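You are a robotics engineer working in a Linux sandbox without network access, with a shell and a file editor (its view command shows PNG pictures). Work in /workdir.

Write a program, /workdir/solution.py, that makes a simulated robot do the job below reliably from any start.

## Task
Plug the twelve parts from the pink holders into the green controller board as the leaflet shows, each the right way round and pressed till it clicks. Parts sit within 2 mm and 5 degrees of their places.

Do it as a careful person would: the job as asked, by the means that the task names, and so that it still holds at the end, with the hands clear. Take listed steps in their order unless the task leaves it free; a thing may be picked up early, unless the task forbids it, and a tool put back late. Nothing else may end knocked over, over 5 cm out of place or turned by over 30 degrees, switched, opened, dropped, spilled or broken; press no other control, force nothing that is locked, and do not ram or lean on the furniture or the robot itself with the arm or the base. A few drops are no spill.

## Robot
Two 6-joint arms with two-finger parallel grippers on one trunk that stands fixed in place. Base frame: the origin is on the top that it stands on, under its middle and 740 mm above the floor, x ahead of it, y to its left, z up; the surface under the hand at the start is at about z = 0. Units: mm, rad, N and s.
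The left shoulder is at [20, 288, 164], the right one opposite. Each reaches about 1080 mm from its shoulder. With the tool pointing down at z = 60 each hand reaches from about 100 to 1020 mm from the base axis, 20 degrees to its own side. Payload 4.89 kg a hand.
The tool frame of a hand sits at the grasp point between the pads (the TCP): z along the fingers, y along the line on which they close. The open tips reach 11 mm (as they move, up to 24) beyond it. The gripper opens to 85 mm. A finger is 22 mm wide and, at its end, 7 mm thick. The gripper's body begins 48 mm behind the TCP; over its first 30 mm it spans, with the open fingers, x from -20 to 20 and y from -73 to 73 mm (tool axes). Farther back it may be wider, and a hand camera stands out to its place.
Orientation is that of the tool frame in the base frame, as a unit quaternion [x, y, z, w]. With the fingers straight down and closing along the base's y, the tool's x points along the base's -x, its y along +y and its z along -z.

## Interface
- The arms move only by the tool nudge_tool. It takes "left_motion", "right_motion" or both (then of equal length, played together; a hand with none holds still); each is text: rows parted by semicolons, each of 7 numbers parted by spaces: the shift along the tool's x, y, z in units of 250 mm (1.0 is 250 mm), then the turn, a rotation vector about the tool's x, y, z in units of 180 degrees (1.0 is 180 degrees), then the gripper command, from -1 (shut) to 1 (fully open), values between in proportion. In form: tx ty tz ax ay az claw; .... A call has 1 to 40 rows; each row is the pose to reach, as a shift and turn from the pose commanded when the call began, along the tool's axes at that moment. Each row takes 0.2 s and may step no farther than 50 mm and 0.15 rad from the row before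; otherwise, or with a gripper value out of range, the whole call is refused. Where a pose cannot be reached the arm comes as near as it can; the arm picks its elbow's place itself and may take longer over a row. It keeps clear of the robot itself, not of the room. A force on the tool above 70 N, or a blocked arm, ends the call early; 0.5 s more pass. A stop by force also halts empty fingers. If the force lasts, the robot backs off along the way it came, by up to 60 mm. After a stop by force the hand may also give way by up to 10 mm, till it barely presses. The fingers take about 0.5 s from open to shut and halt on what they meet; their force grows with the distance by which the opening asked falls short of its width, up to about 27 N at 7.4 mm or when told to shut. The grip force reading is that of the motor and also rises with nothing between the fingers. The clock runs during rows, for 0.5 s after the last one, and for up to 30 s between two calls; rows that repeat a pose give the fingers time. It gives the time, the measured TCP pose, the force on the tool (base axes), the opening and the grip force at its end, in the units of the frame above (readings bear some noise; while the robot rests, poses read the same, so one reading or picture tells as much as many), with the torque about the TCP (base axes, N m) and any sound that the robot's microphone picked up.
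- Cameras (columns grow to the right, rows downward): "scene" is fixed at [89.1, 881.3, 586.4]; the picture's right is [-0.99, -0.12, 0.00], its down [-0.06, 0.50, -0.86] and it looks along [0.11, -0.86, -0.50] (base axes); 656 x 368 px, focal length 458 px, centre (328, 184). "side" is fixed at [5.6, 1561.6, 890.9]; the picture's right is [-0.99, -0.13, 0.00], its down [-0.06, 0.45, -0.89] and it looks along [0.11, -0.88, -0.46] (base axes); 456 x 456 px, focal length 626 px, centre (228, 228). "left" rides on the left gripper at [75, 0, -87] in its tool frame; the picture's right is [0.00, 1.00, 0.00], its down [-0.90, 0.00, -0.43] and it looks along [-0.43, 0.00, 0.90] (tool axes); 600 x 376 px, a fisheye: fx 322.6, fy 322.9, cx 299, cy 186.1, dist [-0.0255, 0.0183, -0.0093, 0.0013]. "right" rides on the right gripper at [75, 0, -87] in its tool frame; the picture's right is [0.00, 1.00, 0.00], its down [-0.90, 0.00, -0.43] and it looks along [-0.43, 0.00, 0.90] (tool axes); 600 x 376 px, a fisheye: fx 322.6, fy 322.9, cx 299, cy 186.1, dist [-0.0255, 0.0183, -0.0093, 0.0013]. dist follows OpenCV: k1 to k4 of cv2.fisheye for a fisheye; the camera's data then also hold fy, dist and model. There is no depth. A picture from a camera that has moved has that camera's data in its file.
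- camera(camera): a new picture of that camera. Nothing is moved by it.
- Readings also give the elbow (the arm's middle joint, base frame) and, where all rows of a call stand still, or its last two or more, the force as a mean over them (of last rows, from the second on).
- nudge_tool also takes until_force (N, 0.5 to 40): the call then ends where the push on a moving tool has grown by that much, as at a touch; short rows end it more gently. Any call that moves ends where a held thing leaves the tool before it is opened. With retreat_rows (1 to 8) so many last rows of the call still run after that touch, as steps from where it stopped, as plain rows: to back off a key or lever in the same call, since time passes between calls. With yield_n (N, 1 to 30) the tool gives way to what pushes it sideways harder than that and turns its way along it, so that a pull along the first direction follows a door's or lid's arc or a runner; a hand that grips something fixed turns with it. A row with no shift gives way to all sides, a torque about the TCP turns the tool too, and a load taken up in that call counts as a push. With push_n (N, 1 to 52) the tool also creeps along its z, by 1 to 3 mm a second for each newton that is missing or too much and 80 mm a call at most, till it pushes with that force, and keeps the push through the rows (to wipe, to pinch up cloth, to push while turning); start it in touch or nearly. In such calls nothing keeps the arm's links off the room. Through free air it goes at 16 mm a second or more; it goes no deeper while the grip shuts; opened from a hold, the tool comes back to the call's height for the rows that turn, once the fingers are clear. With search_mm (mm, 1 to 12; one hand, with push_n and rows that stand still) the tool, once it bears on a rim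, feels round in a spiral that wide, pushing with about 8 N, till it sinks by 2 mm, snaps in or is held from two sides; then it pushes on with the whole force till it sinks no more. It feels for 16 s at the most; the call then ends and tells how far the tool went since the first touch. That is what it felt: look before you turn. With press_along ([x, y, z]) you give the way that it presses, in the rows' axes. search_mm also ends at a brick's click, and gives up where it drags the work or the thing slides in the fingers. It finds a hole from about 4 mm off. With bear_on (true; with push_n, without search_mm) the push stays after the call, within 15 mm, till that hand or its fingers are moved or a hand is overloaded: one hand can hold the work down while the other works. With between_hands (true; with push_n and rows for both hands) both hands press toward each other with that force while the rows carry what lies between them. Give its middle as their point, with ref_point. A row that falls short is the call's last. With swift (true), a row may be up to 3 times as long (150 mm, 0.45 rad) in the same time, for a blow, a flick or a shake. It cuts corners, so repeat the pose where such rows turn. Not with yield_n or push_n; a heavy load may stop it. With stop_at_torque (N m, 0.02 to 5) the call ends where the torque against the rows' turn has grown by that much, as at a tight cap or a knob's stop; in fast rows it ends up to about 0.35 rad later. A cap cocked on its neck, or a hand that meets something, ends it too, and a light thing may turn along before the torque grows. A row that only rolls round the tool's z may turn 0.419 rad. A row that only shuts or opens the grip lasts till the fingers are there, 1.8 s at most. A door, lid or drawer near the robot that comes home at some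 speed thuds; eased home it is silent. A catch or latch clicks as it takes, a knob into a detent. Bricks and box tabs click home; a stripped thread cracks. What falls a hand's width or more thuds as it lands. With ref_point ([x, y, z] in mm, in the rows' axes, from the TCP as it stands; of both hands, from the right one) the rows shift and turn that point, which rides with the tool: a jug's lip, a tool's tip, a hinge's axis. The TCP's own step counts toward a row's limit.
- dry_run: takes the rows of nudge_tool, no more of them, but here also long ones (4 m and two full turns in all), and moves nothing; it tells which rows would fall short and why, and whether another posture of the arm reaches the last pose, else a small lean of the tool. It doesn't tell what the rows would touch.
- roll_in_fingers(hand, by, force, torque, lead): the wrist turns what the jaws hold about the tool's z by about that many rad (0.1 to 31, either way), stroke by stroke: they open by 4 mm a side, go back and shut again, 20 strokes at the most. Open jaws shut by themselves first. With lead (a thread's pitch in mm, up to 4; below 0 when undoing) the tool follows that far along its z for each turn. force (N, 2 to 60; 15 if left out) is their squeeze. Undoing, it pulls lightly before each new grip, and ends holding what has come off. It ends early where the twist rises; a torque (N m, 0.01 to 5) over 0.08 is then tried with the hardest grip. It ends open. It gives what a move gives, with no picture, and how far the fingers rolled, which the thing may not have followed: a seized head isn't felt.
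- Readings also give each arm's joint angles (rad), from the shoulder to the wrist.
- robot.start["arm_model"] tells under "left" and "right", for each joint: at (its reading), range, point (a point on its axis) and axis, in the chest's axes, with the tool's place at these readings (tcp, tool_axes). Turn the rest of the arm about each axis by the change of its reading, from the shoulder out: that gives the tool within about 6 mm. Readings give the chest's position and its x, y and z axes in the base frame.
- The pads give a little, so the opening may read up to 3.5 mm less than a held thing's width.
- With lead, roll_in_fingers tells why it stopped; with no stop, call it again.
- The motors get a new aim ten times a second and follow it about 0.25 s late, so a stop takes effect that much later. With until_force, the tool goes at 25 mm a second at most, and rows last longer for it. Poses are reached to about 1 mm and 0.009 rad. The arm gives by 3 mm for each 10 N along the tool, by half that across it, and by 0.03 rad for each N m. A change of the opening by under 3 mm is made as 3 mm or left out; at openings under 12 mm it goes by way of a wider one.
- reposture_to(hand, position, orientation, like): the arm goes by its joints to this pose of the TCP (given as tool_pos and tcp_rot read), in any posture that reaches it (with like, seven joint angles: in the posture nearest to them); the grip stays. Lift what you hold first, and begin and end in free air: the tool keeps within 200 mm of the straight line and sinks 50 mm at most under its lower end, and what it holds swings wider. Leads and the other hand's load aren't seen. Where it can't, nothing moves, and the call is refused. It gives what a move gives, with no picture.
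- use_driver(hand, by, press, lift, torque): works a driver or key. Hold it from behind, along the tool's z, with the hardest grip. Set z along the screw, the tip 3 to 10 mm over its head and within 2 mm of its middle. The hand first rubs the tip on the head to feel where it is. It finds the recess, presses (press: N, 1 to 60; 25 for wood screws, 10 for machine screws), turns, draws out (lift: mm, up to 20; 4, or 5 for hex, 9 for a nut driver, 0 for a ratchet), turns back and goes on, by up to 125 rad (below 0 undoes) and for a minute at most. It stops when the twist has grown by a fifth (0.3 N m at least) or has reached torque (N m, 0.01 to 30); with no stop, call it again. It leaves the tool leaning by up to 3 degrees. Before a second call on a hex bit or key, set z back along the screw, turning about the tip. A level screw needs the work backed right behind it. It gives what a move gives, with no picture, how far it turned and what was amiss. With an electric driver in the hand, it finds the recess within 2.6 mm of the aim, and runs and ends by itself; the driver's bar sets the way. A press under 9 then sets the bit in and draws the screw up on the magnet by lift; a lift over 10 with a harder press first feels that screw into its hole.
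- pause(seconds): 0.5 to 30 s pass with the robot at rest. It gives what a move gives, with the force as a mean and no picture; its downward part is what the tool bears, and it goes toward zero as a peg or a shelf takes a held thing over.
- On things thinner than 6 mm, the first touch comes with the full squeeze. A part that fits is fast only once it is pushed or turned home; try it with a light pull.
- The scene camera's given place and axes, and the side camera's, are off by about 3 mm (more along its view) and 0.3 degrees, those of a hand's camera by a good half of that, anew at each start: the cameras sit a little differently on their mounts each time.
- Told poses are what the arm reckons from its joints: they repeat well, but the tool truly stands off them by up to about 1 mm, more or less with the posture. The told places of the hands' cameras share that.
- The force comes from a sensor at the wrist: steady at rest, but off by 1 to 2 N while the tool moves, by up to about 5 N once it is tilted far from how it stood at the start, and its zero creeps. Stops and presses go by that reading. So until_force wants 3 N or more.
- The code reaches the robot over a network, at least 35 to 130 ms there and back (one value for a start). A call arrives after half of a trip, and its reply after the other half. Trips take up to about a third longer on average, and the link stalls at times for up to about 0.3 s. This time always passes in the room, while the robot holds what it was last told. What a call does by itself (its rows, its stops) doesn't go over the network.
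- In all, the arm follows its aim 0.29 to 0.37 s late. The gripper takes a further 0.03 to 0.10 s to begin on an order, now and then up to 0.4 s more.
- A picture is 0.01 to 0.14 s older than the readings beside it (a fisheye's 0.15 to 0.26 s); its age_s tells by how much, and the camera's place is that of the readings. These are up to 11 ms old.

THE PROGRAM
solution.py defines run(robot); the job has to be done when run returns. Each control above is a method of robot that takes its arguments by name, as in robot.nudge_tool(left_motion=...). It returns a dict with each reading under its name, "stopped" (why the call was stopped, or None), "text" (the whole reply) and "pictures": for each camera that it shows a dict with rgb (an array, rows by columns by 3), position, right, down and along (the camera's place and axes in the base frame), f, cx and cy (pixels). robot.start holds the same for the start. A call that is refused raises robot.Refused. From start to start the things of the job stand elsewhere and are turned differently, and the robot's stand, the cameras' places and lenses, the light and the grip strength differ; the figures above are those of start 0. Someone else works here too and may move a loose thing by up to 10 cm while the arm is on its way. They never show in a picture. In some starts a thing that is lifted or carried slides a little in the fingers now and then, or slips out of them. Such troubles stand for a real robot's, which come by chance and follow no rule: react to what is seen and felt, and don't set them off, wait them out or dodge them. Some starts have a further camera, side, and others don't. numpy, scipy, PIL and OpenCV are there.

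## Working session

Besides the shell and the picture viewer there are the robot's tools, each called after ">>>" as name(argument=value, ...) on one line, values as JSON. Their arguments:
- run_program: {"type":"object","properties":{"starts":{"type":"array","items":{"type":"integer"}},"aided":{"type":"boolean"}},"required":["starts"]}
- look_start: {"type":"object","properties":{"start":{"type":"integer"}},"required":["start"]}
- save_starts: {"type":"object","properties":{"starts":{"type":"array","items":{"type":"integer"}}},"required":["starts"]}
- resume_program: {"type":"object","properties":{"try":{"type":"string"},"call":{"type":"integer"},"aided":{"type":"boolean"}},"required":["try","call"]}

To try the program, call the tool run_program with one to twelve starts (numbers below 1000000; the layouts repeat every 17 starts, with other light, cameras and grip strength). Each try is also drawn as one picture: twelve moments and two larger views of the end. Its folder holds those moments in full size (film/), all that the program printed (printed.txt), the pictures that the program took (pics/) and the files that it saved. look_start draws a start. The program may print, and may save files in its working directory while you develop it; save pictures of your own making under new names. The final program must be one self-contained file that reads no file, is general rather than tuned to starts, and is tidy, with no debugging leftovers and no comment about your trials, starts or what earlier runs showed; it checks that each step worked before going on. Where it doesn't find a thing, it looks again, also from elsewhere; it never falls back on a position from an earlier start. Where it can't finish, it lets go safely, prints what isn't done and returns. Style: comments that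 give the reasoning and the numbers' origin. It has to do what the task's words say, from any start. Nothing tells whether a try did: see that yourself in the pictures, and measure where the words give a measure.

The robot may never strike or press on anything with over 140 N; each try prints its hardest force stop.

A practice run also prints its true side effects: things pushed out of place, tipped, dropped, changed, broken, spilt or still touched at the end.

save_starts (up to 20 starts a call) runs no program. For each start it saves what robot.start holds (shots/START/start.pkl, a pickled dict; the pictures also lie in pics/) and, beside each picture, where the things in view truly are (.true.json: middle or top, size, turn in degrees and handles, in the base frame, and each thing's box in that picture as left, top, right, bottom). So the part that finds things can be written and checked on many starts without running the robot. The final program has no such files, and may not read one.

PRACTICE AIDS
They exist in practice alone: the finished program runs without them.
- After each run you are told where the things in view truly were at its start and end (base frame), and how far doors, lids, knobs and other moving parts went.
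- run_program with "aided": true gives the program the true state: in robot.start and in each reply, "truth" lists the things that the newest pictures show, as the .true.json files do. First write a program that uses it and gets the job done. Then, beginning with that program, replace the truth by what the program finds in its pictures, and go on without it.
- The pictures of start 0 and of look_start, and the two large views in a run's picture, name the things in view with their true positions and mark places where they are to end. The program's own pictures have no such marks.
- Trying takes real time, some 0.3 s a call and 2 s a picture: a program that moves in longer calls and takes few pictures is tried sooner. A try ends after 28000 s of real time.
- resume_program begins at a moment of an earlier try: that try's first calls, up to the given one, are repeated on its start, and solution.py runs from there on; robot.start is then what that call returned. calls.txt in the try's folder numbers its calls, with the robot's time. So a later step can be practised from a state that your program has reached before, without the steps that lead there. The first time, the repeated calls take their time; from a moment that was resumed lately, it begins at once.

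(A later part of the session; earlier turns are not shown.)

View /workdir/runs/002_start1/pics/000_scene.png

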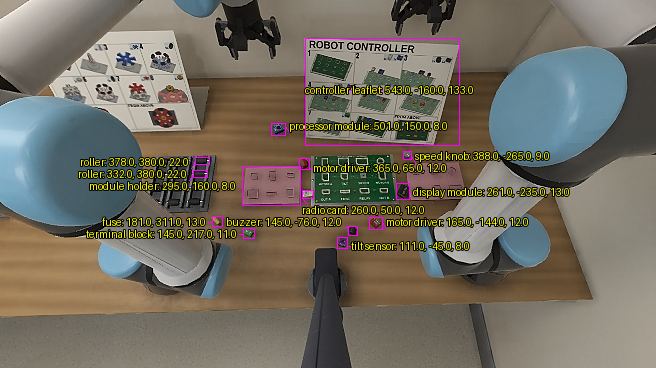

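```bash
cd /workdir; ls -R runs | head -30; python3 -c "
import pickle, numpy as np
np.set_printoptions(precision=3,suppress=True,linewidth=200)
for s in range(17):
    d=pickle.load(open(f'shots/{s}/start.pkl','rb'))
    print('==',s,d['left_tool_pos'],d['left_tcp_rot'],d['right_tool_pos'],d['right_tcp_rot'],d['chest position'],d['chest axes'][0], d['arm_model']['left']['point'][0],d['arm_model']['right']['point'][0], [k for k in d if 'head' in k])
    for k,v in d['pictures'].items():
        print('   ',k,v['position'],v['along'],v['f'],v['cx'],v['cy'],v['rgb'].shape, v.get('dist'))
"
```

```text
runs:
002_start1

runs/002_start1:
pics

runs/002_start1/pics:
000_left.json
000_left.png
000_right.json
000_right.png
000_scene.json
000_scene.png
000_side.json
000_side.png
== 0 [544.9, 134.6, 264.7] [-0.001, 1.0, 0.0, 0.0] [552.3, -400.5, 293.4] [0.0, 1.0, -0.001, 0.0] [-0.3, 0.2, 163.9] [1.0, 0.0004, 0.0] [60.0, 420.0, 0.0] [60.0, -420.0, 0.0] []
    scene [ 89.1 881.3 586.4] [ 0.107 -0.858 -0.503] 457.8 328.0 184.0 (368, 656, 3) None
    right [ 478.2 -400.2  381.3] [ 0.429  0.    -0.903] 322.6 299.0 186.1 (376, 600, 3) [-0.025  0.018 -0.009  0.001]
    left [470.  135.1 351.6] [ 0.43   0.001 -0.903] 322.6 299.0 186.1 (376, 600, 3) [-0.025  0.018 -0.009  0.001]
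    side [   5.6 1561.6  890.9] [ 0.113 -0.882 -0.458] 626.4 228.0 228.0 (456, 456, 3) None
== 1 [534.3, 171.2, 288.2] [0.0, 1.0, -0.001, 0.001] [594.3, -251.7, 301.1] [0.0, 1.0, 0.0, 0.0] [0.1, 0.2, 164.0] [1.0, 0.0, 0.0] [60.0, 420.0, 0.0] [60.0, -420.0, 0.0] ['head pan, tilt']
    scene [-98.9  -1.7 842.3] [ 0.428 -0.012 -0.904] 302.4 328.0 184.0 (368, 656, 3) None
    right [ 518.2 -251.1  389.2] [ 0.431  0.001 -0.902] 322.6 299.0 186.1 (376, 600, 3) [-0.025  0.018 -0.009  0.001]
    left [458.7 171.  375.1] [ 0.431  0.001 -0.902] 322.6 299.0 186.1 (376, 600, 3) [-0.025  0.018 -0.009  0.001]
    side [237.5 813.1 588.6] [-0.043 -0.852 -0.522] 383.1 228.0 228.0 (456, 456, 3) None
== 2 [465.5, -93.1, 247.4] [0.0, 1.0, -0.001, 0.0] [351.1, -890.8, 247.8] [0.0, 1.0, 0.0, 0.0] [0.2, 0.1, 164.0] [1.0, 0.0004, 0.0] [60.0, 420.0, 0.0] [60.0, -420.0, 0.0] ['head pan, tilt']
    scene [-132.1  -64.2  851.1] [ 0.216 -0.499 -0.839] 283.5 328.0 184.0 (368, 656, 3) None
    right [ 277.3 -890.8  335.7] [ 0.43   0.002 -0.903] 322.6 299.0 186.1 (376, 600, 3) [-0.025  0.018 -0.009  0.001]
    left [390.8 -92.6 334.3] [ 0.43   0.001 -0.903] 322.6 299.0 186.1 (376, 600, 3) [-0.025  0.018 -0.009  0.001]
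    side [524.4 376.4 334.7] [-0.331 -0.921 -0.203] 590.1 228.0 228.0 (456, 456, 3) None
== 3 [552.0, 96.4, 296.8] [0.001, 1.0, 0.0, 0.001] [563.8, -307.7, 325.9] [0.0, 1.0, 0.0, 0.0] [-0.1, -0.1, 164.0] [1.0, 0.0004, 0.0] [60.0, 420.0, 0.0] [60.0, -420.0, 0.0] []
    scene [ 288.   679.5 1212.4] [-0.119 -0.52  -0.846] 505.5 328.0 184.0 (368, 656, 3) None
    right [ 488.6 -306.8  413.6] [ 0.43  -0.    -0.903] 322.6 299.0 186.1 (376, 600, 3) [-0.025  0.018 -0.009  0.001]
    left [476.2  97.4 383.6] [ 0.43  -0.001 -0.903] 322.6 299.0 186.1 (376, 600, 3) [-0.025  0.018 -0.009  0.001]
    side [268.3 812.5 392.8] [-0.094 -0.942 -0.322] 350.1 228.0 228.0 (456, 456, 3) None
== 4 [560.1, 234.4, 295.1] [0.0, 1.0, 0.0, -0.001] [608.5, -280.7, 316.8] [0.0, 1.0, 0.0, 0.0] [0.1, 0.0, 163.8] [1.0, 0.0, 0.0] [60.0, 420.0, 0.0] [60.0, -420.0, 0.0] []
    scene [ 379.  1017.1  815.5] [-0.147 -0.794 -0.59 ] 505.5 328.0 184.0 (368, 656, 3) None
    right [ 533.9 -281.4  404.5] [ 0.431  0.001 -0.902] 322.6 299.0 186.1 (376, 600, 3) [-0.025  0.018 -0.009  0.001]
    left [485.8 234.3 382.1] [ 0.429  0.    -0.903] 322.6 299.0 186.1 (376, 600, 3) [-0.025  0.018 -0.009  0.001]
    side [-114.1   -7.7 1420.5] [ 0.301 -0.004 -0.954] 605.9 228.0 228.0 (456, 456, 3) None
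== 5 [604.9, 308.6, 287.3] [0.0, 1.0, 0.0, 0.0] [578.2, -192.6, 303.6] [0.0, 1.0, 0.0, 0.0] [-0.0, -0.0, 164.2] [1.0, 0.0, 0.0] [60.0, 420.0, 0.0] [60.0, -420.0, 0.0] []
    scene [ 330.7  812.7 1209.8] [-0.106 -0.571 -0.814] 501.1 328.0 184.0 (368, 656, 3) None
    right [ 504.1 -192.2  391.5] [ 0.43  -0.001 -0.903] 322.6 299.0 186.1 (376, 600, 3) [-0.025  0.018 -0.009  0.001]
    left [530.  309.2 374.4] [ 0.431 -0.001 -0.902] 322.6 299.0 186.1 (376, 600, 3) [-0.025  0.018 -0.009  0.001]
    side [   2.1 1205.1  602.3] [ 0.281 -0.876 -0.391] 626.4 228.0 228.0 (456, 456, 3) None
== 6 [471.1, -61.7, 265.7] [-0.001, 1.0, 0.0, 0.0] [504.3, -628.2, 247.5] [0.0, 1.0, 0.0, 0.001] [0.1, -0.1, 164.0] [1.0, 0.0004, 0.0] [60.0, 420.0, 0.0] [60.0, -420.0, 0.0] []
    scene [-110.5   37.6 1443. ] [ 0.248 -0.216 -0.944] 458.0 328.0 184.0 (368, 656, 3) None
    right [ 430.6 -628.4  335.3] [ 0.432 -0.001 -0.902] 322.6 299.0 186.1 (376, 600, 3) [-0.025  0.018 -0.009  0.001]
    left [396.7 -61.4 352.4] [ 0.43  -0.    -0.903] 322.6 299.0 186.1 (376, 600, 3) [-0.025  0.018 -0.009  0.001]
    side [474.4 717.5 352.3] [-0.321 -0.912 -0.254] 523.1 228.0 228.0 (456, 456, 3) None
== 7 [637.0, 353.0, 332.2] [-0.001, 1.0, 0.0, 0.0] [509.1, -235.4, 328.1] [-0.001, 1.0, 0.0, -0.001] [0.0, 0.0, 164.0] [1.0, 0.0, 0.0] [60.0, 420.0, 0.0] [60.0, -420.0, 0.0] []
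    scene [398.  792.5 722.9] [-0.072 -0.745 -0.664] 505.5 328.0 184.0 (368, 656, 3) None
    right [ 433.4 -236.3  416.4] [ 0.427 -0.001 -0.904] 322.6 299.0 186.1 (376, 600, 3) [-0.025  0.018 -0.009  0.001]
    left [562.1 352.3 419.3] [ 0.43  -0.    -0.903] 322.6 299.0 186.1 (376, 600, 3) [-0.025  0.018 -0.009  0.001]
    side [  17.2 -229.1 1160.3] [ 0.284  0.278 -0.918] 436.9 228.0 228.0 (456, 456, 3) None
== 8 [540.6, 148.4, 314.1] [0.0, 1.0, 0.0, 0.0] [530.5, -281.0, 295.3] [0.0, 1.0, 0.0, 0.0] [0.0, -0.0, 164.0] [1.0, 0.0, 0.0] [60.0, 420.0, 0.0] [60.0, -420.0, 0.0] []
    scene [341.9 699.5 685.3] [-0.039 -0.726 -0.686] 418.2 328.0 184.0 (368, 656, 3) None
    right [ 454.8 -280.2  383.1] [ 0.43   0.    -0.903] 322.6 299.0 186.1 (376, 600, 3) [-0.025  0.018 -0.009  0.001]
    left [464.9 148.9 401. ] [ 0.43   0.001 -0.903] 322.6 299.0 186.1 (376, 600, 3) [-0.025  0.018 -0.009  0.001]
    side [ -65.6  174.9 1019.8] [ 0.264 -0.307 -0.914] 461.9 228.0 228.0 (456, 456, 3) None
== 9 [582.3, 147.7, 313.7] [-0.001, 1.0, -0.001, -0.001] [551.4, -308.9, 297.5] [-0.001, 1.0, 0.0, 0.0] [-0.1, 0.0, 164.0] [1.0, 0.0004, 0.0] [60.0, 420.0, 0.0] [60.0, -420.0, 0.0] ['head pan, tilt']
    scene [-92.4   0.6 848.5] [ 0.512  0.005 -0.859] 253.9 328.0 184.0 (368, 656, 3) None
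    right [ 475.8 -310.3  385.5] [ 0.43   0.002 -0.903] 322.6 299.0 186.1 (376, 600, 3) [-0.025  0.018 -0.009  0.001]
    left [507.5 147.1 401.1] [ 0.429  0.001 -0.903] 322.6 299.0 186.1 (376, 600, 3) [-0.025  0.018 -0.009  0.001]
    side [572.1 767.1 392.2] [-0.513 -0.786 -0.344] 447.7 228.0 228.0 (456, 456, 3) None
== 10 [503.6, 247.4, 342.1] [0.0, 1.0, 0.0, 0.0] [513.9, -224.2, 291.5] [0.0, 1.0, 0.0, 0.0] [0.1, -0.2, 164.0] [1.0, 0.0, 0.0] [60.0, 420.0, 0.0] [60.0, -420.0, 0.0] []
    scene [ 17.  727.1 645.7] [ 0.382 -0.734 -0.561] 505.5 328.0 184.0 (368, 656, 3) None
    right [ 439.  -224.9  379.2] [ 0.43  -0.    -0.903] 322.6 299.0 186.1 (376, 600, 3) [-0.025  0.018 -0.009  0.001]
    left [428.8 247.1 429. ] [ 0.43   0.    -0.903] 322.6 299.0 186.1 (376, 600, 3) [-0.025  0.018 -0.009  0.001]
    side [551.3 788.5 376.9] [-0.399 -0.863 -0.31 ] 583.1 228.0 228.0 (456, 456, 3) None
== 11 [517.6, 216.9, 352.6] [0.0, 1.0, 0.0, 0.0] [512.0, -229.6, 277.9] [0.0, 1.0, 0.0, 0.0] [0.2, 0.0, 164.1] [1.0, 0.0, 0.0] [60.0, 420.0, 0.0] [60.0, -420.0, 0.0] []
    scene [ 289.8 1136.6 1328.4] [-0.083 -0.687 -0.722] 505.5 328.0 184.0 (368, 656, 3) None
    right [ 437.6 -230.1  366. ] [ 0.429 -0.001 -0.903] 322.6 299.0 186.1 (376, 600, 3) [-0.025  0.018 -0.009  0.001]
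    left [443.1 216.8 439.7] [ 0.429 -0.001 -0.903] 322.6 299.0 186.1 (376, 600, 3) [-0.025  0.018 -0.009  0.001]
    side [ -11.9   -7.4 1046.8] [ 0.253 -0.036 -0.967] 426.7 228.0 228.0 (456, 456, 3) None
== 12 [651.0, 374.9, 291.2] [0.0, 1.0, 0.0, 0.001] [550.5, -108.0, 346.9] [0.0, 1.0, 0.0, 0.0] [0.0, 0.0, 163.8] [1.0, 0.0, 0.0] [60.0, 420.0, 0.0] [60.0, -420.0, 0.0] []
    scene [398.6 853.3 693.7] [-0.108 -0.76  -0.64 ] 490.3 328.0 184.0 (368, 656, 3) None
    right [ 475.2 -106.7  434.7] [ 0.428  0.001 -0.903] 322.6 299.0 186.1 (376, 600, 3) [-0.025  0.018 -0.009  0.001]
    left [575.3 375.4 378. ] [ 0.43   0.001 -0.903] 322.6 299.0 186.1 (376, 600, 3) [-0.025  0.018 -0.009  0.001]
    side [ -79.9  -37.6 1076. ] [ 0.384  0.164 -0.909] 445.3 228.0 228.0 (456, 456, 3) None
== 13 [603.3, 188.1, 324.3] [0.0, 1.0, 0.0, 0.0] [578.8, -387.7, 336.0] [0.0, 1.0, -0.001, 0.0] [0.1, -0.0, 164.0] [1.0, 0.0004, 0.0] [60.0, 420.0, 0.0] [60.0, -420.0, 0.0] []
    scene [452.1 776.5 651.7] [-0.136 -0.803 -0.581] 412.4 328.0 184.0 (368, 656, 3) None
    right [ 504.3 -388.7  424.3] [ 0.431 -0.002 -0.902] 322.6 299.0 186.1 (376, 600, 3) [-0.025  0.018 -0.009  0.001]
    left [528.8 187.3 411.1] [ 0.431 -0.    -0.902] 322.6 299.0 186.1 (376, 600, 3) [-0.025  0.018 -0.009  0.001]
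    side [ -78.9    1.  1105. ] [ 0.401 -0.09  -0.911] 426.3 228.0 228.0 (456, 456, 3) None
== 14 [561.0, -24.5, 313.5] [-0.001, 1.0, 0.0, 0.0] [466.9, -504.1, 316.1] [-0.001, 1.0, -0.001, 0.001] [-0.2, -0.1, 164.0] [1.0, 0.0004, 0.0] [60.0, 420.0, 0.0] [60.0, -420.0, 0.0] []
    scene [515.  934.5 822.7] [-0.224 -0.774 -0.592] 505.5 328.0 184.0 (368, 656, 3) None
    right [ 392.7 -503.8  404. ] [ 0.432 -0.002 -0.902] 322.6 299.0 186.1 (376, 600, 3) [-0.025  0.018 -0.009  0.001]
    left [486.1 -24.1 400.6] [ 0.432  0.001 -0.902] 322.6 299.0 186.1 (376, 600, 3) [-0.025  0.018 -0.009  0.001]
    side [  22.4 -250.8 1058.4] [ 0.263  0.198 -0.944] 507.1 228.0 228.0 (456, 456, 3) None
== 15 [493.1, 267.6, 261.7] [0.0, 1.0, 0.0, 0.0] [522.9, -203.4, 308.5] [0.0, 1.0, 0.0, 0.0] [-0.1, 0.1, 164.0] [1.0, 0.0, 0.0] [60.0, 420.0, 0.0] [60.0, -420.0, 0.0] []
    scene [126.2 801.4 673. ] [ 0.152 -0.753 -0.64 ] 446.9 328.0 184.0 (368, 656, 3) None
    right [ 448.8 -203.7  396. ] [ 0.431 -0.001 -0.902] 322.6 299.0 186.1 (376, 600, 3) [-0.025  0.018 -0.009  0.001]
    left [418.5 268.  348.5] [ 0.43  -0.002 -0.903] 322.6 299.0 186.1 (376, 600, 3) [-0.025  0.018 -0.009  0.001]
    side [  58.2   74.5 1063.9] [ 0.217 -0.029 -0.976] 418.9 228.0 228.0 (456, 456, 3) None
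== 16 [611.3, 258.0, 306.2] [0.0, 1.0, 0.0, 0.0] [543.7, -256.5, 280.4] [0.0, 1.0, 0.0, 0.0] [0.1, -0.2, 163.7] [1.0, 0.0, 0.0] [60.0, 420.0, 0.0] [60.0, -420.0, 0.0] []
    scene [ -39.9  -14.7 1040.1] [ 0.407  0.113 -0.907] 434.7 328.0 184.0 (368, 656, 3) None
    right [ 469.8 -256.1  368.3] [ 0.43  -0.001 -0.903] 322.6 299.0 186.1 (376, 600, 3) [-0.025  0.018 -0.009  0.001]
    left [536.7 258.6 393.1] [ 0.429 -0.002 -0.903] 322.6 299.0 186.1 (376, 600, 3) [-0.025  0.018 -0.009  0.001]
    side [247.7 876.9 466.4] [ 0.061 -0.915 -0.398] 370.3 228.0 228.0 (456, 456, 3) None
```

```bash
mkdir -p /workdir/dev && cd /workdir && cat > dev/x_base.py <<'EOF'
import numpy as np, time, pickle, os
from scipy.spatial.transform import Rotation as Rot
np.set_printoptions(precision=2, suppress=True, linewidth=200)
R0 = np.array([[-1.,0,0],[0,1,0],[0,0,-1]])
def Rz(a): return Rot.from_euler('z', a, degrees=True).as_matrix()
def Ry(a): return Rot.from_euler('y', a, degrees=True).as_matrix()
def Rx(a): return Rot.from_euler('x', a, degrees=True).as_matrix()
def down(yaw=0, pitch=0): return Rz(yaw) @ Ry(pitch) @ R0
class X:
    def __init__(s, robot):
        s.r = robot; s.last = robot.start; s.log = []
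        s.grip = {'left': 1., 'right': 1.}
    def pose(s, h):
        return np.array(s.last[h+'_tool_pos'], float), Rot.from_quat(s.last[h+'_tcp_rot']).as_matrix()
    def rec(s, tag, r):
        s.last = r
        s.log.append((tag, {k: v for k, v in r.items()}))
        return r
    def move(s, h, p, R=None, grip=None, step=40., hold=0, tag='move', **kw):
        p0, Ra = s.pose(h)
        if R is None: R = Ra
        if grip is not None: s.grip[h] = grip
        d = Ra.T @ (np.array(p, float) - p0); rv = Rot.from_matrix(Ra.T @ R).as_rotvec()
        n = max(1, int(np.ceil(max(np.linalg.norm(d)/step, np.linalg.norm(rv)/0.14))))
        rows = [list(d*i/n/250) + list(rv*i/n/np.pi) + [s.grip[h]] for i in list(range(1, n+1)) + [n]*hold]
        t = time.time()
        r = s.r.nudge_tool(**{h+'_motion': ';'.join(' '.join('%.6f' % v for v in row) for row in rows)}, **kw)
        s.rec(tag, r)
        print(tag, h, 'aim', np.array(p), 'at', r[h+'_tool_pos'], 'F', r[h+'_force'], 'gap', r[h+'_finger_gap'], 'stopped', r['stopped'], 'pics', list(r['pictures']), 't', r['time_s'], 'real %.1f' % (time.time()-t))
        return r
    def cam(s, c, tag='cam'):
        t = time.time()
        r = s.r.camera(camera=c)
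        s.log.append((tag, {k: v for k, v in r.items()}))
        print(tag, c, 'real %.1f' % (time.time()-t), list(r))
        return r
    def save(s, name='log.pkl'):
        pickle.dump(s.log, open(name, 'wb'))
EOF
cat dev/x_base.py - > solution.py <<'EOF'
def run(robot):
    x = X(robot)
    print(os.getcwd(), [a for a in dir(robot) if not a.startswith('_')])
    print(robot.start.get('truth'))
    # board of start 0 is near (250, 10)
    r = x.move('left', [545, 135, 330])
    print(r['text']); print(r.keys())
    r = x.move('left', [300, 60, 300])
    x.cam('left')
    x.move('left', [250, 10, 200], down(0, 25)); x.cam('left')
    x.move('left', [250, 10, 120], down(0, 25)); x.cam('left')
    x.move('left', [280, 10, 100], down(0, 0)); x.cam('left')
    x.move('left', [280, 10, 200], down(0, 0))
    # leaflet
    x.move('left', [330, 60, 250], down(0, -20)); x.cam('left')
    x.move('left', [380, 60, 200], down(0, -25)); x.cam('left')
    x.move('left', [400, -60, 110], down(0, -25)); x.cam('left')
    x.move('left', [400, 60, 110], down(0, -25)); x.cam('left')
    x.save()
EOF
```

```text
(no output)
```

>>> run_program(starts=[0], aided=true)

```text
start 0: the program ran to its end; ended at 16 s after 18 calls; force stops 0; side effects: none; picture: runs/003_start0/film.png
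truly, at the start (base frame, mm): processor module middle [334.0, 376.0, 8.0], turned -174.0 degrees; display module middle [209.0, -319.0, 20.0], turned 59.0 degrees; buzzer middle [215.0, -405.0, 10.0], turned -5.0 degrees; motor driver middle [269.0, 373.0, 11.0], turned -63.0 degrees; speed knob middle [375.0, -39.0, 9.0], turned 118.0 degrees; motor driver middle [195.0, -134.0, 12.0], turned 77.0 degrees; terminal block middle [145.0, 23.0, 11.0], turned 123.0 degrees; fuse middle [369.0, 156.0, 13.0], turned -177.0 degrees; relay middle [130.0, -201.0, 24.0], turned -113.0 degrees; terminal block middle [368.0, 48.0, 11.0], turned 24.0 degrees; controller leaflet middle [525.0, 47.0, 133.0], turned -96.0 degrees; module holder middle [245.0, 260.0, 8.0], turned -90.0 degrees
truly, at the end (base frame, mm): radio card middle [94.0, 92.0, 10.0], turned 60.0 degrees; processor module middle [334.0, 376.0, 8.0], turned -174.0 degrees; display module middle [209.0, -319.0, 20.0], turned 59.0 degrees; buzzer middle [215.0, -405.0, 10.0], turned -5.0 degrees; motor driver middle [269.0, 373.0, 11.0], turned -63.0 degrees; speed knob middle [375.0, -39.0, 9.0], turned 118.0 degrees; motor driver middle [195.0, -134.0, 12.0], turned 77.0 degrees; terminal block middle [145.0, 23.0, 11.0], turned 123.0 degrees; fuse middle [369.0, 156.0, 13.0], turned -177.0 degrees; relay middle [130.0, -201.0, 24.0], turned -113.0 degrees; terminal block middle [368.0, 48.0, 11.0], turned 24.0 degrees; controller leaflet middle [525.0, 47.0, 133.0], turned -96.0 degrees; module holder middle [245.0, 260.0, 8.0], turned -90.0 degrees; module holder middle [133.0, -264.0, 8.0], turned -77.0 degrees; roller middle [328.0, 480.0, 22.0], turned 0.0 degrees; roller middle [282.0, 480.0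, 22.0], turned 0.0 degrees
 585.9]
right_tool_pos: [552.4, -400.5, 293.4]
right_tcp_rot: [0.0, 1.0, -0.001, 0.0]
right_force: [0.0, 0.1, 0.0]
right_wrist_torque: [-0.01, -0.01, -0.01]
right_finger_gap: 85.2
right_grasp_force: 0.1
right_joint angles: [-0.236, -0.033, 0.0, 1.742, 1.709, 1.573, -0.236]
right_elbow: [48.1, -410.1, 589.0]
left joints allow a turn about the tool's z of: [3.316, -2.618]
chest position: [-0.3, 0.2, 163.9]
chest axes: [[1.0, 0.0, 0.0], [0.0, 1.0, 0.0], [0.0, 0.0, 1.0]]
dict_keys(['stopped', 'text', 'time_s', 'left_tool_pos', 'left_tcp_rot', 'left_force', 'left_wrist_torque', 'left_finger_gap', 'left_grasp_force', 'left_joint angles', 'left_elbow', 'right_tool_pos', 'right_tcp_rot', 'right_force', 'right_wrist_torque', 'right_finger_gap', 'right_grasp_force', 'right_joint angles', 'right_elbow', "left joints allow a turn about the tool's z of", 'chest position', 'chest axes', 'truth', 'pictures'])
move left aim [300  60 300] at [299.9, 59.6, 300.5] F [0.7, 0.3, -0.2] gap 85.2 stopped None pics [] t 3.3 real 2.0
cam left real 1.7 ['stopped', 'text', 'taken', 'truth', 'pictures']
move left aim [250  10 200] at [250.0, 10.1, 200.0] F [-0.2, 0.2, -1.2] gap 85.2 stopped None pics [] t 5.0 real 1.2
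cam left real 1.8 ['stopped', 'text', 'taken', 'truth', 'pictures']
move left aim [250  10 120] at [250.0, 10.2, 119.7] F [-0.3, 0.3, -0.5] gap 85.2 stopped None pics [] t 6.7 real 1.4
cam left real 1.6 ['stopped', 'text', 'taken', 'truth', 'pictures']
move left aim [280  10 100] at [279.7, 9.6, 101.0] F [-0.3, 0.3, 0.3] gap 85.2 stopped None pics [] t 8.3 real 1.5
cam left real 1.6 ['stopped', 'text', 'taken', 'truth', 'pictures']
move left aim [280  10 200] at [278.9, 10.1, 199.7] F [0.0, -0.1, -0.1] gap 85.2 stopped None pics [] t 9.8 real 1.0
move left aim [330  60 250] at [331.1, 60.4, 249.9] F [0.4, 0.0, 1.1] gap 85.2 stopped None pics [] t 11.1 real 1.3
cam left real 2.0 ['stopped', 'text', 'taken', 'truth', 'pictures']
move left aim [380  60 200] at [379.4, 60.0, 199.3] F [0.3, 0.2, 1.8] gap 85.2 stopped None pics [] t 12.3 real 1.0
cam left real 1.7 ['stopped', 'text', 'taken', 'truth', 'pictures']
move left aim [400 -60 110] at [400.4, -59.7, 110.6] F [0.8, 0.2, 0.9] gap 85.2 stopped None pics [] t 14.0 real 1.2
cam left real 1.6 ['stopped', 'text', 'taken', 'truth', 'pictures']
move left aim [400  60 110] at [399.9, 60.6, 108.9] F [0.6, -0.2, 1.3] gap 85.2 stopped None pics [] t 15.5 real 1.1
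cam left real 1.6 ['stopped', 'text', 'taken', 'truth', 'pictures']
```

```bash
cd /workdir; ls -R runs/003_start0 | head -80; head -c 3500 runs/003_start0/printed.txt; cat runs/003_start0/calls.txt | cut -c1-200; ls
```

```text
runs/003_start0:
calls.txt
film
film.png
log.pkl
pics
printed.txt
solution.py

runs/003_start0/film:
00_0s.png
01_0s.png
02_5s.png
03_5s.png
04_5s.png
05_5s.png
06_11s.png
07_11s.png
08_11s.png
09_11s.png
10_16s.png
11_16s.png

runs/003_start0/pics:
000_left.json
000_left.png
000_right.json
000_right.png
000_scene.json
000_scene.png
000_side.json
000_side.png
003_left.json
003_left.png
006_left.json
006_left.png
008_left.json
008_left.png
010_left.json
010_left.png
014_left.json
014_left.png
016_left.json
016_left.png
018_left.json
018_left.png
020_left.json
020_left.png
/workdir/runs/003_start0 ['Refused', 'start']
[{'name': 'processor module', 'centre': [334.0, 376.0, 8.0], 'size': [34.0, 30.0, 16.0], 'yaw': -174.0, 'tilt': 0, 'foot_top_z': [0.0, 16.0]}, {'name': 'display module', 'centre': [209.0, -319.0, 20.0], 'size': [38.0, 26.0, 20.0], 'yaw': 59.0, 'tilt': 0, 'foot_top_z': [10.0, 30.0]}, {'name': 'buzzer', 'centre': [215.0, -405.0, 10.0], 'size': [24.0, 24.0, 20.0], 'yaw': -5.0, 'tilt': 0, 'foot_top_z': [0.0, 21.0]}, {'name': 'motor driver', 'centre': [269.0, 373.0, 11.0], 'size': [22.0, 28.0, 24.0], 'yaw': -63.0, 'tilt': 90, 'foot_top_z': [0.0, 22.0]}, {'name': 'speed knob', 'centre': [375.0, -39.0, 9.0], 'size': [22.0, 22.0, 17.0], 'yaw': 118.0, 'tilt': 0, 'foot_top_z': [0.0, 17.0]}, {'name': 'motor driver', 'centre': [195.0, -134.0, 12.0], 'size': [22.0, 28.0, 24.0], 'yaw': 77.0, 'tilt': 0, 'foot_top_z': [0.0, 24.0]}, {'name': 'terminal block', 'centre': [145.0, 23.0, 11.0], 'size': [24.0, 15.0, 22.0], 'yaw': 123.0, 'tilt': 0, 'foot_top_z':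 [0.0, 22.0]}, {'name': 'fuse', 'centre': [369.0, 156.0, 13.0], 'size': [29.0, 9.0, 27.0], 'yaw': -177.0, 'tilt': 0, 'foot_top_z': [0.0, 27.0]}, {'name': 'relay', 'centre': [130.0, -201.0, 24.0], 'size': [29.0, 17.0, 28.0], 'yaw': -113.0, 'tilt': 0, 'foot_top_z': [10.0, 39.0]}, {'name': 'terminal block', 'centre': [368.0, 48.0, 11.0], 'size': [24.0, 15.0, 22.0], 'yaw': 24.0, 'tilt': 0, 'foot_top_z': [0.0, 22.0]}, {'name': 'controller leaflet', 'centre': [525.0, 47.0, 133.0], 'size': [420.0, 193.0, 265.0], 'yaw': -96.0, 'tilt': 0, 'foot_top_z': [0.0, 265.0]}, {'name': 'module holder', 'centre': [245.0, 260.0, 8.0], 'size': [170.0, 125.0, 16.0], 'yaw': -90.0, 'tilt': 0, 'foot_top_z': [0.0, 16.0]}]
move left aim [545 135 330] at [544.5, 135.3, 330.0] F [0.2, 0.4, 0.1] gap 85.2 stopped None pics [] t 1.1 real 1.1
time_s: 1.1
left_tool_pos: [544.5, 135.3, 330.0]
left_tcp_rot: [-0.001, 1.0, 0.0, 0.001]
left_force: [0.2, 0.4, 0.1]
left_wrist_torque: [-0.06, 0.03, -0.01]
left_finger_gap: 85.2
left_grasp_force: 0.1
left_joint angles: [0.29, 0.126, 0.0, 1.48, 1.607, 1.571, 0.291]
left_elbow: [109.0, 397.7, 585.9]
right_tool_pos: [552.4, -400.5, 293.4]
right_tcp_rot: [0.0, 1.0, -0.001, 0.0]
right_force: [0.0, 0.1, 0.0]
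right_wrist_torque: [-0.01, -0.01, -0.01]
right_finger_gap: 85.2
right_grasp_force: 0.1
right_joint angles: [-0.236, -0.033, 0.0, 1.742, 1.709, 1.573, -0.236]
right_elbow: [48.1, -410.1, 589.0]
left joints allow a turn about the tool's z of: [3.316, -2.618]
chest position: [-0.3, 0.2, 163.9]
chest axes: [[1.0, 0.0, 0.0], [0.0, 1.0, 0.0], [0.0, 0.0, 1.0]]
dict_keys(['stopped', 'text', 'time_s', 'left_tool_pos', 'left_tcp_rot', 'left_force', 'left_wrist_torque', 'left_finger_gap', 'left_grasp_force', 'left_joint angles', 'left_elbow', 'right_tool_pos', 'right_tcp_rot', 'right_force', 'right_wrist_torque', 'right_finger_gap', 'right_grasp_force', 'right_joint angles', 'right_elbow', "left joints allow a turn about the tool's z of", 'chest position', 'chest axes', 'truth', 'pictures'])
move left aim [300  60 300] at [299.9, 59.6, 300.5] F [0.7, 0.3, -0.2] gap 85.2 stopped None pics [] t 3.3 real 2.0
cam left real 1.7 ['stopped', 'text', 'taken', 'truth', 'pictures']
move left aim [250  10 200] at [250.0, 10.1, 200.0] F [-0.2, 0.2, -1.2] gap 85.2 stopped None pics [] t 5.0 real 1.2
cam left real 1.8 ['stopped', 'text', 'taken', 'truth', 'pictures']
move left aim [250  10 120] at [250.0, 10.2, 119.7] F [-0.3, 0.3, -0.5] gap 85.2 stopped None pics [] t 6.7 real1 1.1 s nudge_tool
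2 3.3 s nudge_tool
3 3.4 s camera
4 5.0 s nudge_tool
5 5.1 s camera
6 6.7 s nudge_tool
7 6.8 s camera
8 8.3 s nudge_tool
9 8.4 s camera
10 9.8 s nudge_tool
11 11.1 s nudge_tool
12 11.2 s camera
13 12.3 s nudge_tool
14 12.5 s camera
15 14.0 s nudge_tool
16 14.1 s camera
17 15.5 s nudge_tool
18 15.6 s camera
dev
pics
runs
shots
solution.py
start0
v
```

View /workdir/runs/003_start0/film.png

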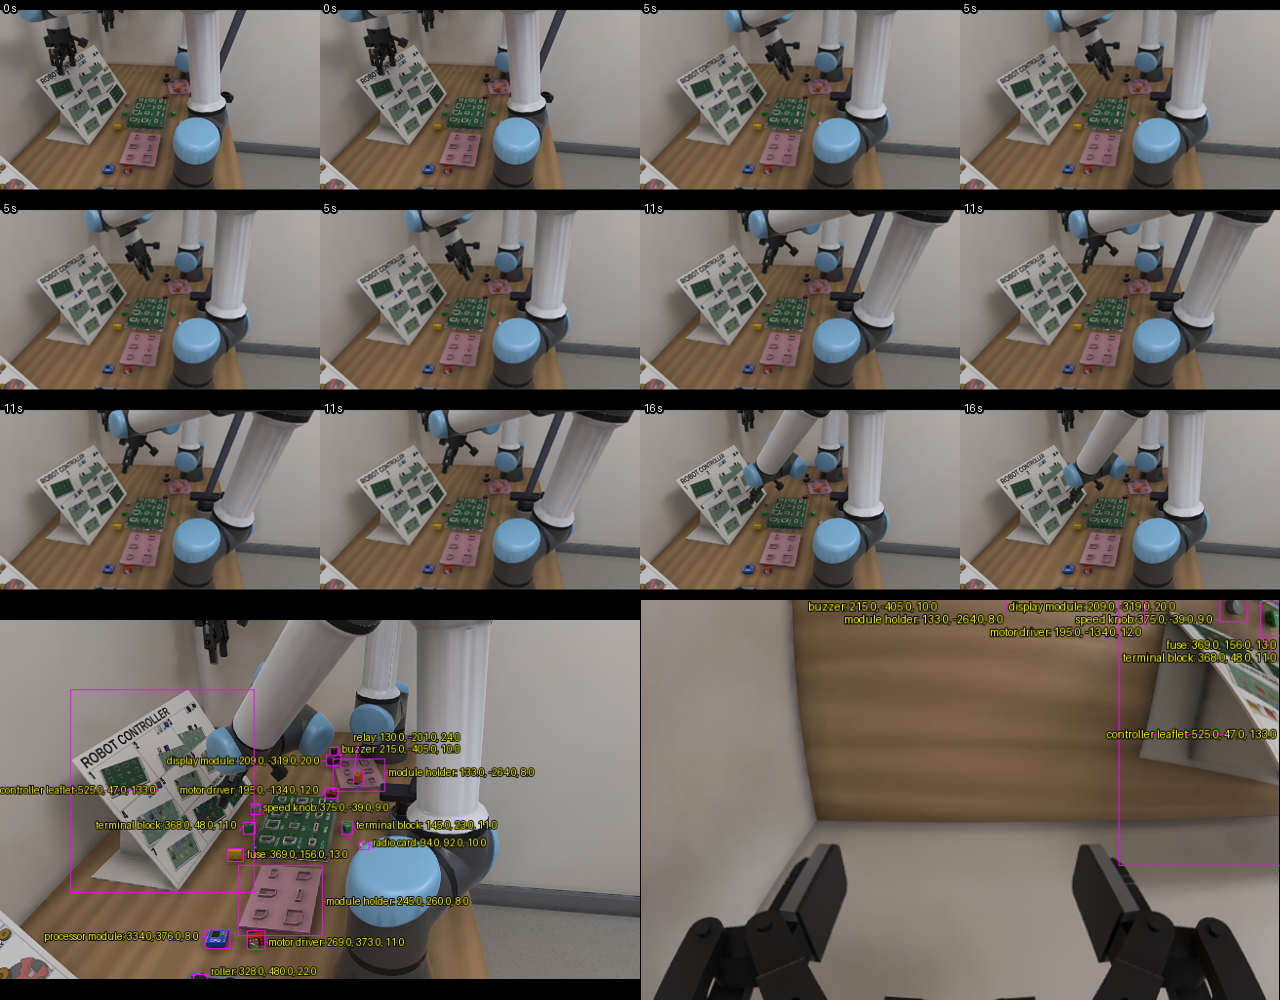

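```bash
cd /workdir; cat > dev/mont.py <<'EOF'
import sys, cv2, numpy as np
# usage: mont.py out cols scale rot files...
out, cols, sc, rot = sys.argv[1], int(sys.argv[2]), float(sys.argv[3]), int(sys.argv[4])
ims=[]
for f in sys.argv[5:]:
    im=cv2.imread(f)
    if rot: im=im[::-1,::-1]
    im=cv2.resize(im,None,fx=sc,fy=sc,interpolation=cv2.INTER_CUBIC if sc>1 else cv2.INTER_AREA)
    cv2.putText(im,f.split('/')[-1][:-4],(3,14),0,0.5,(0,255,255),1)
    ims.append(im)
h=max(i.shape[0] for i in ims); w=max(i.shape[1] for i in ims)
ims=[cv2.copyMakeBorder(i,0,h-i.shape[0],0,w-i.shape[1],0) for i in ims]
while len(ims)%cols: ims.append(ims[0]*0)
cv2.imwrite(out,np.vstack([np.hstack(ims[i:i+cols]) for i in range(0,len(ims),cols)]))
EOF
P=runs/003_start0/pics; python3 dev/mont.py v/a.png 2 1.6 1 $P/003_left.png $P/006_left.png $P/008_left.png $P/010_left.png; python3 dev/mont.py v/b.png 2 1.6 1 $P/014_left.png $P/016_left.png $P/018_left.png $P/020_left.png
```

```text
(no output)
```

View /workdir/v/a.png

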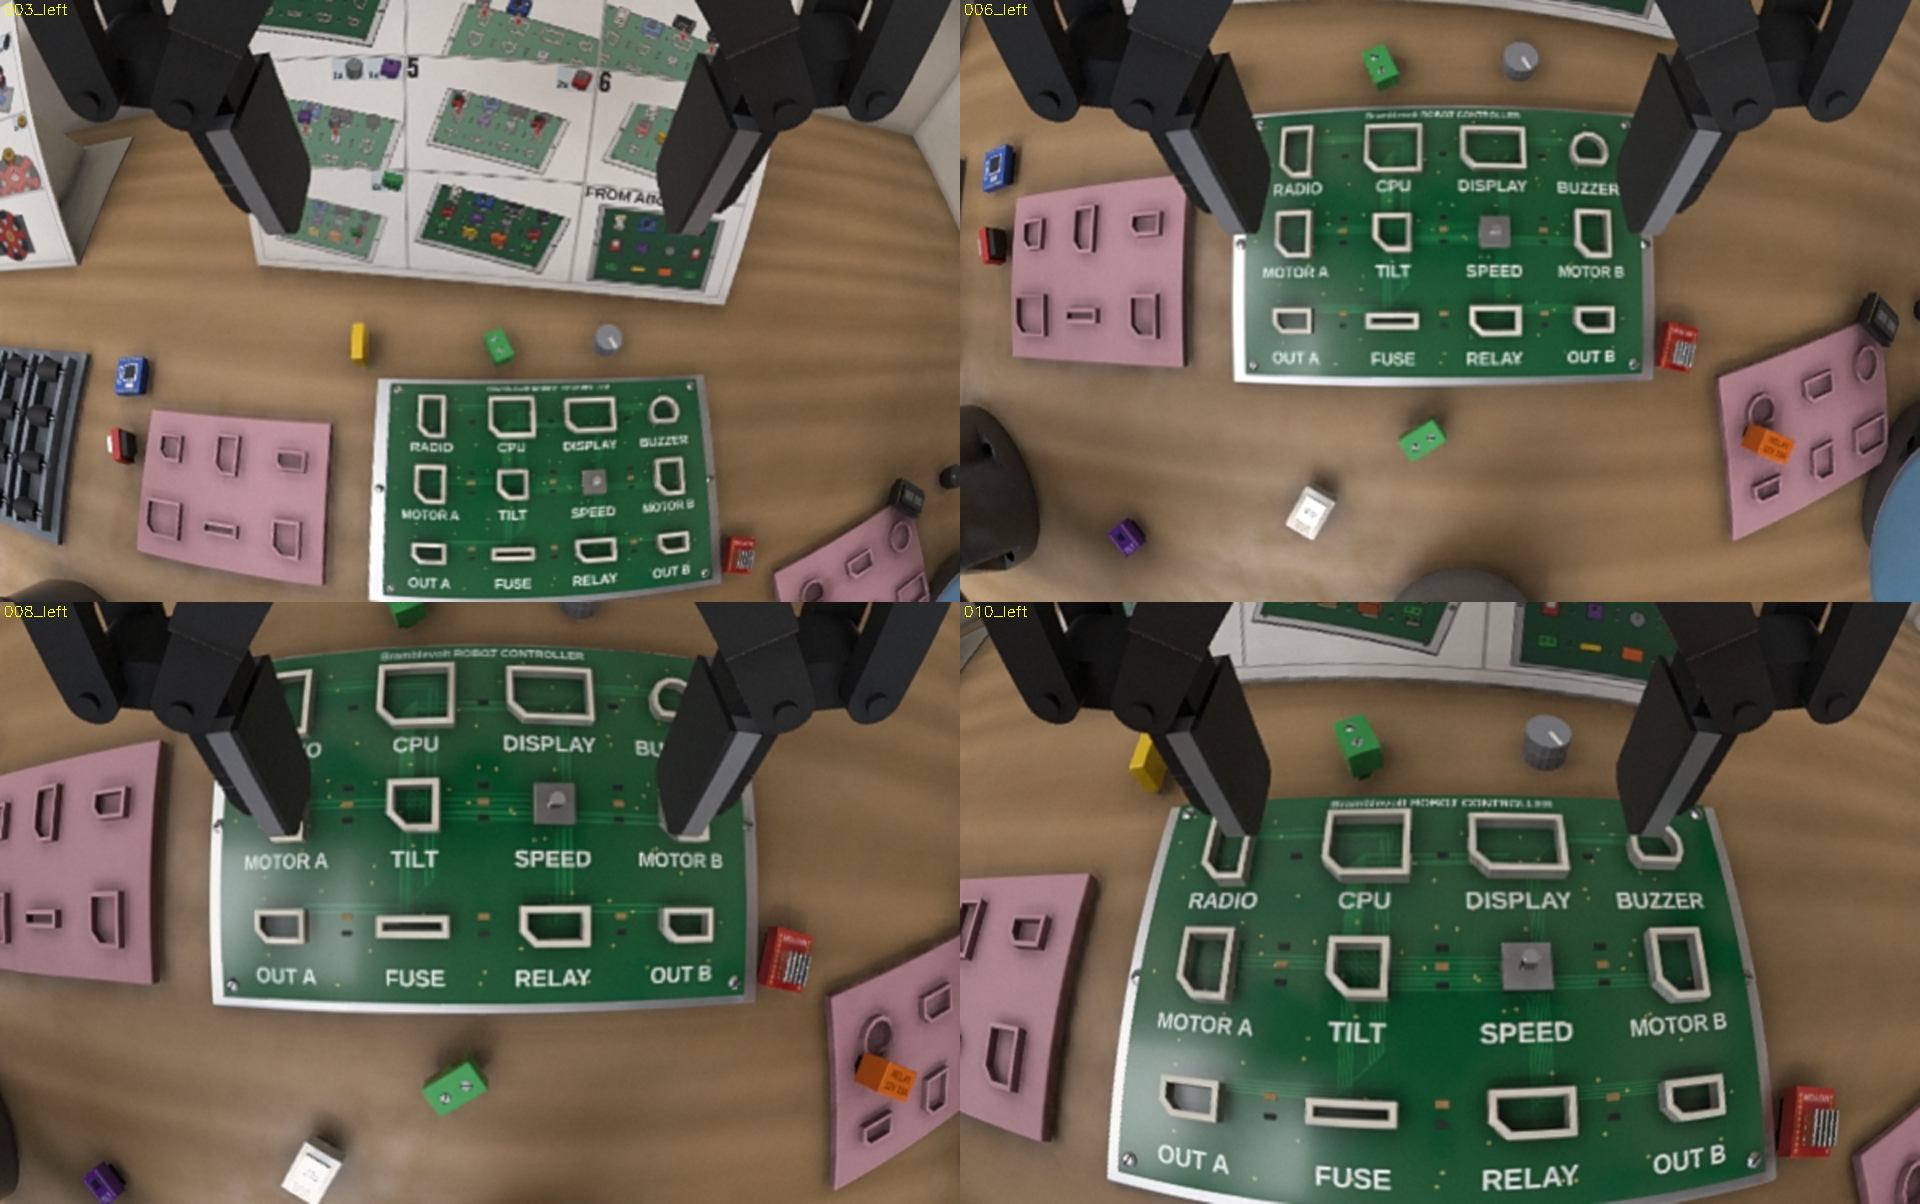

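View /workdir/v/b.png

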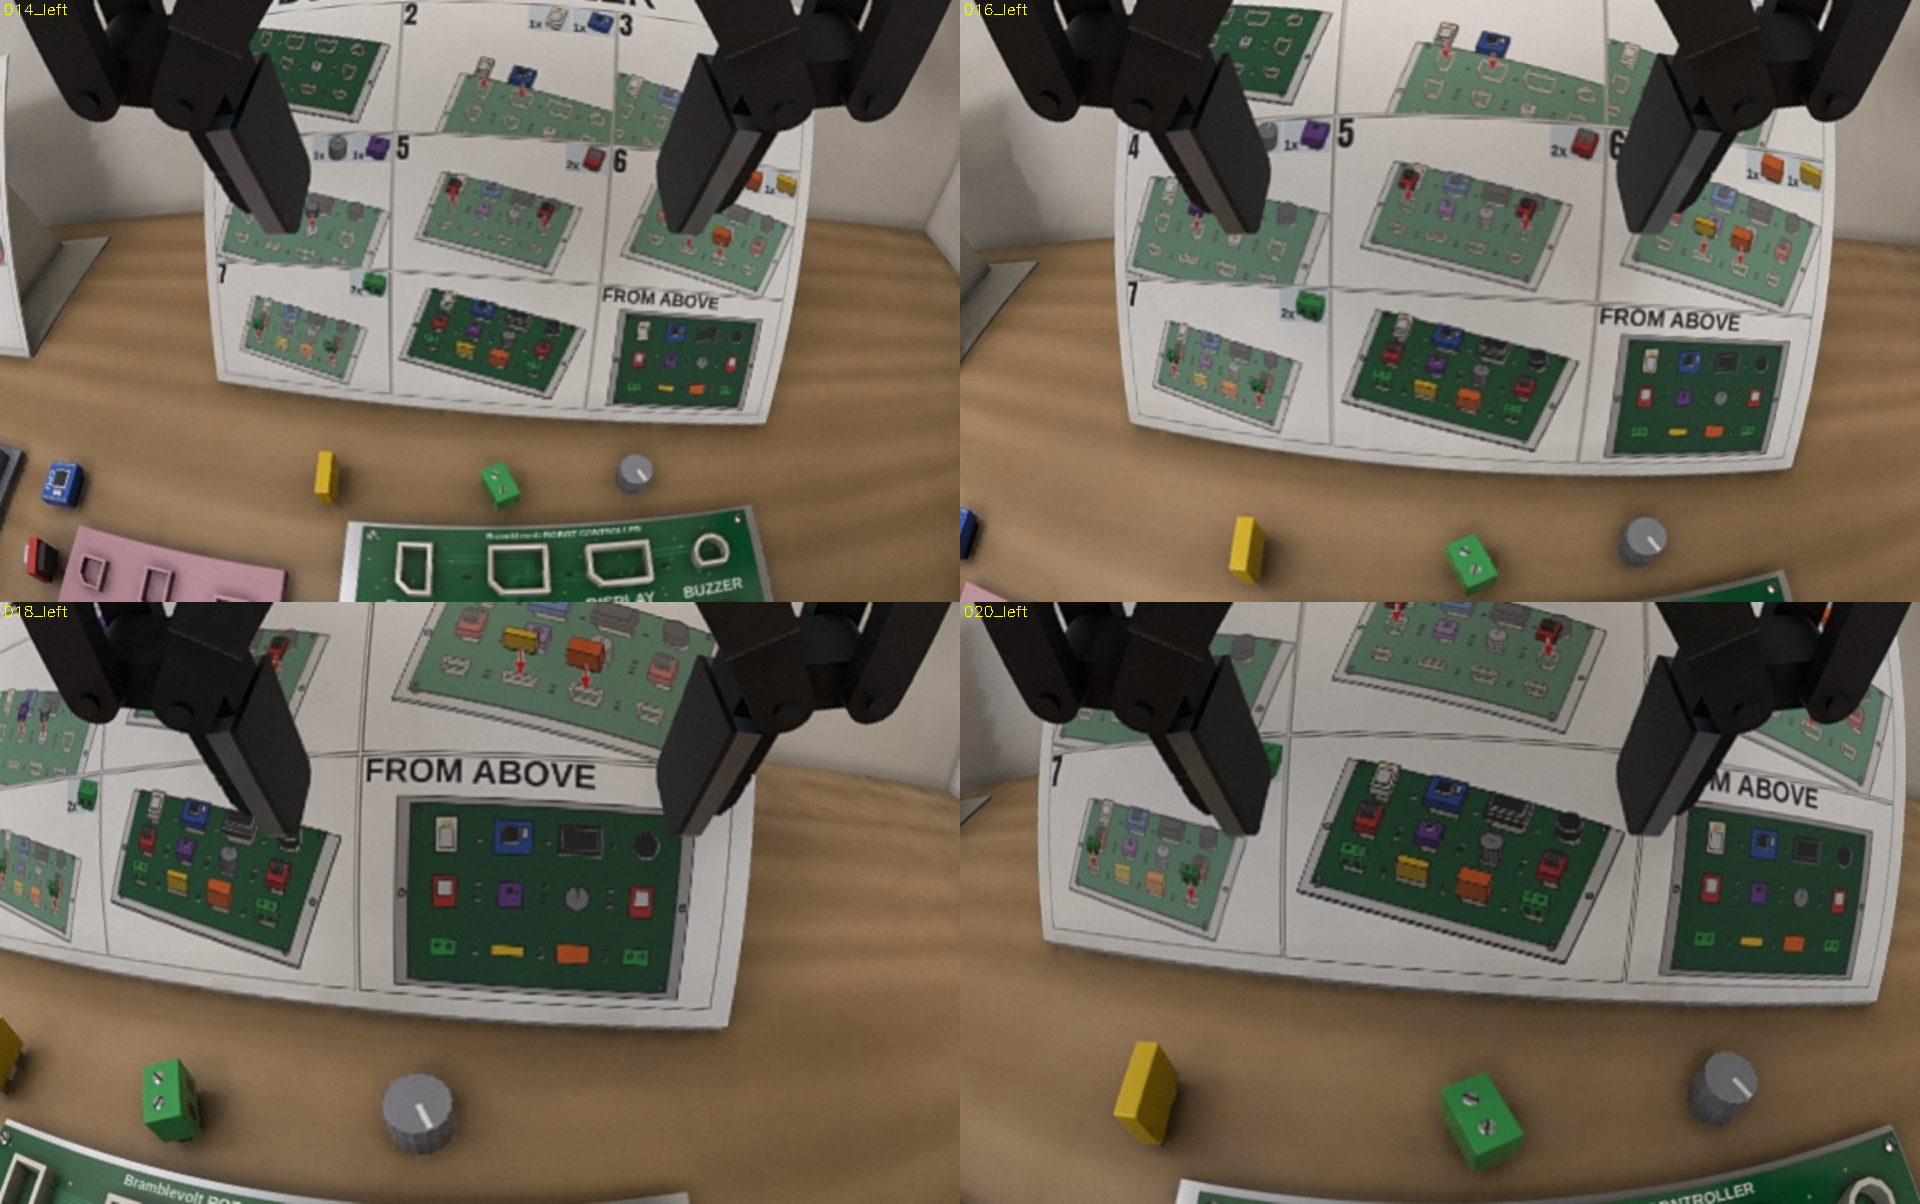

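```bash
cd /workdir; cat >> dev/x_base.py <<'EOF'
CAM_P = np.array([75., 0, -87])
CAM_R = np.array([[0,1,0],[-0.903,0,-0.43],[-0.43,0,0.903]]).T   # columns right, down, along in tool axes
def look_pose(target, dist, yaw, pitch, off):
    """tool pose such that target is seen `off` degrees above (toward tool +x) the optical axis"""
    R = down(yaw, pitch)
    ray = R @ CAM_R @ np.array([0, -np.sin(np.radians(off)), np.cos(np.radians(off))])
    return np.array(target) - dist*ray - R @ CAM_P, R
EOF
cat dev/x_base.py - > solution.py <<'EOF'
def run(robot):
    x = X(robot)
    x.move('left', [545, 135, 330]); x.move('left', [300, 100, 300])
    x.move('right', [400, -400, 330])
    x.move('right', [330, -330, 300])
    tr = x.cam('left')['truth']
    print([(t['name'], t['centre']) for t in tr])
    # finger tip height against opening
    x.move('left', [400, 260, 100], down(0))
    for g in (1, 0.5, 0, -0.3, -0.5, -0.7, -1):
        x.move('left', [400, 260, 40], grip=g, hold=3)
        x.cam('left')
        r = x.move('left', [400, 260, 0], until_force=4, step=3)
        print('   TOUCH', g, r['left_finger_gap'], r['left_tool_pos'], r['left_force'], r['text'][:300].replace('\n', ' | '))
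        x.move('left', [400, 260, 40])
    x.move('left', [400, 260, 100], down(0), grip=1)
    def study(h, name, c, yaw):
        for k, (dy, pitch, off, dist) in enumerate([(0, 0, 22, 110), (0, -25, 15, 95), (90, -25, 15, 95), (-90, -25, 15, 95), (170, -25, 15, 95)]):
            p, R = look_pose(c, dist, yaw+dy, pitch, off)
            print(name, k, p)
    pk = [('cpu', [334, 376, 8], 16, 6), ('term', [368, 48, 11], 22, 24), ('fuse', [369, 156, 13], 27, 3), ('knob', [375, -39, 9], 17, 28), ('motor', [195, -134, 12], 24, -13), ('radio', [94, 92, 10], 19, -30)]
    for name, c, top, yaw in pk:
        x.move('left', [c[0], c[1], 120], down(yaw), grip=0.4)
        p, R = look_pose([c[0], c[1], top], 115, yaw, 0, 22)
        x.move('left', p, R); x.cam('left', name+'_top')
        x.move('left', [c[0], c[1], 70], down(yaw)); x.cam('left', name+'_pre')
        x.move('left', [c[0], c[1], top+23-8], down(yaw)); x.cam('left', name+'_at')
        x.move('left', [c[0], c[1], top+23-8], down(yaw), grip=-1, hold=4); x.cam('left', name+'_shut')
        x.move('left', [c[0], c[1], 200], down(yaw))
        # show it to the right hand's camera
        S = np.array([300., 0, 260])
        x.move('left', S+[0, 15, 0], Rx(-90) @ down(0))
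        x.cam('left', name+'_held')
        for ang, d in ((0, 70), (50, 75)):
            Rr = Rz(ang) @ Rx(90) @ down(0) @ Ry(0)
            Rr = Rr @ Ry(25+22)
            ray = Rr @ CAM_R @ np.array([0, -np.sin(np.radians(22)), np.cos(np.radians(22))])
            print('ray', ray)
        x.move('left', [c[0], c[1], 200], down(yaw))
        x.move('left', [c[0], c[1], top+23-8+0.5], down(yaw))
        x.move('left', [c[0], c[1], top+23-8+0.5], grip=0.4, hold=3)
        x.move('left', [c[0], c[1], 120], down(yaw))
    x.save()
EOF
```

```text
(no output)
```

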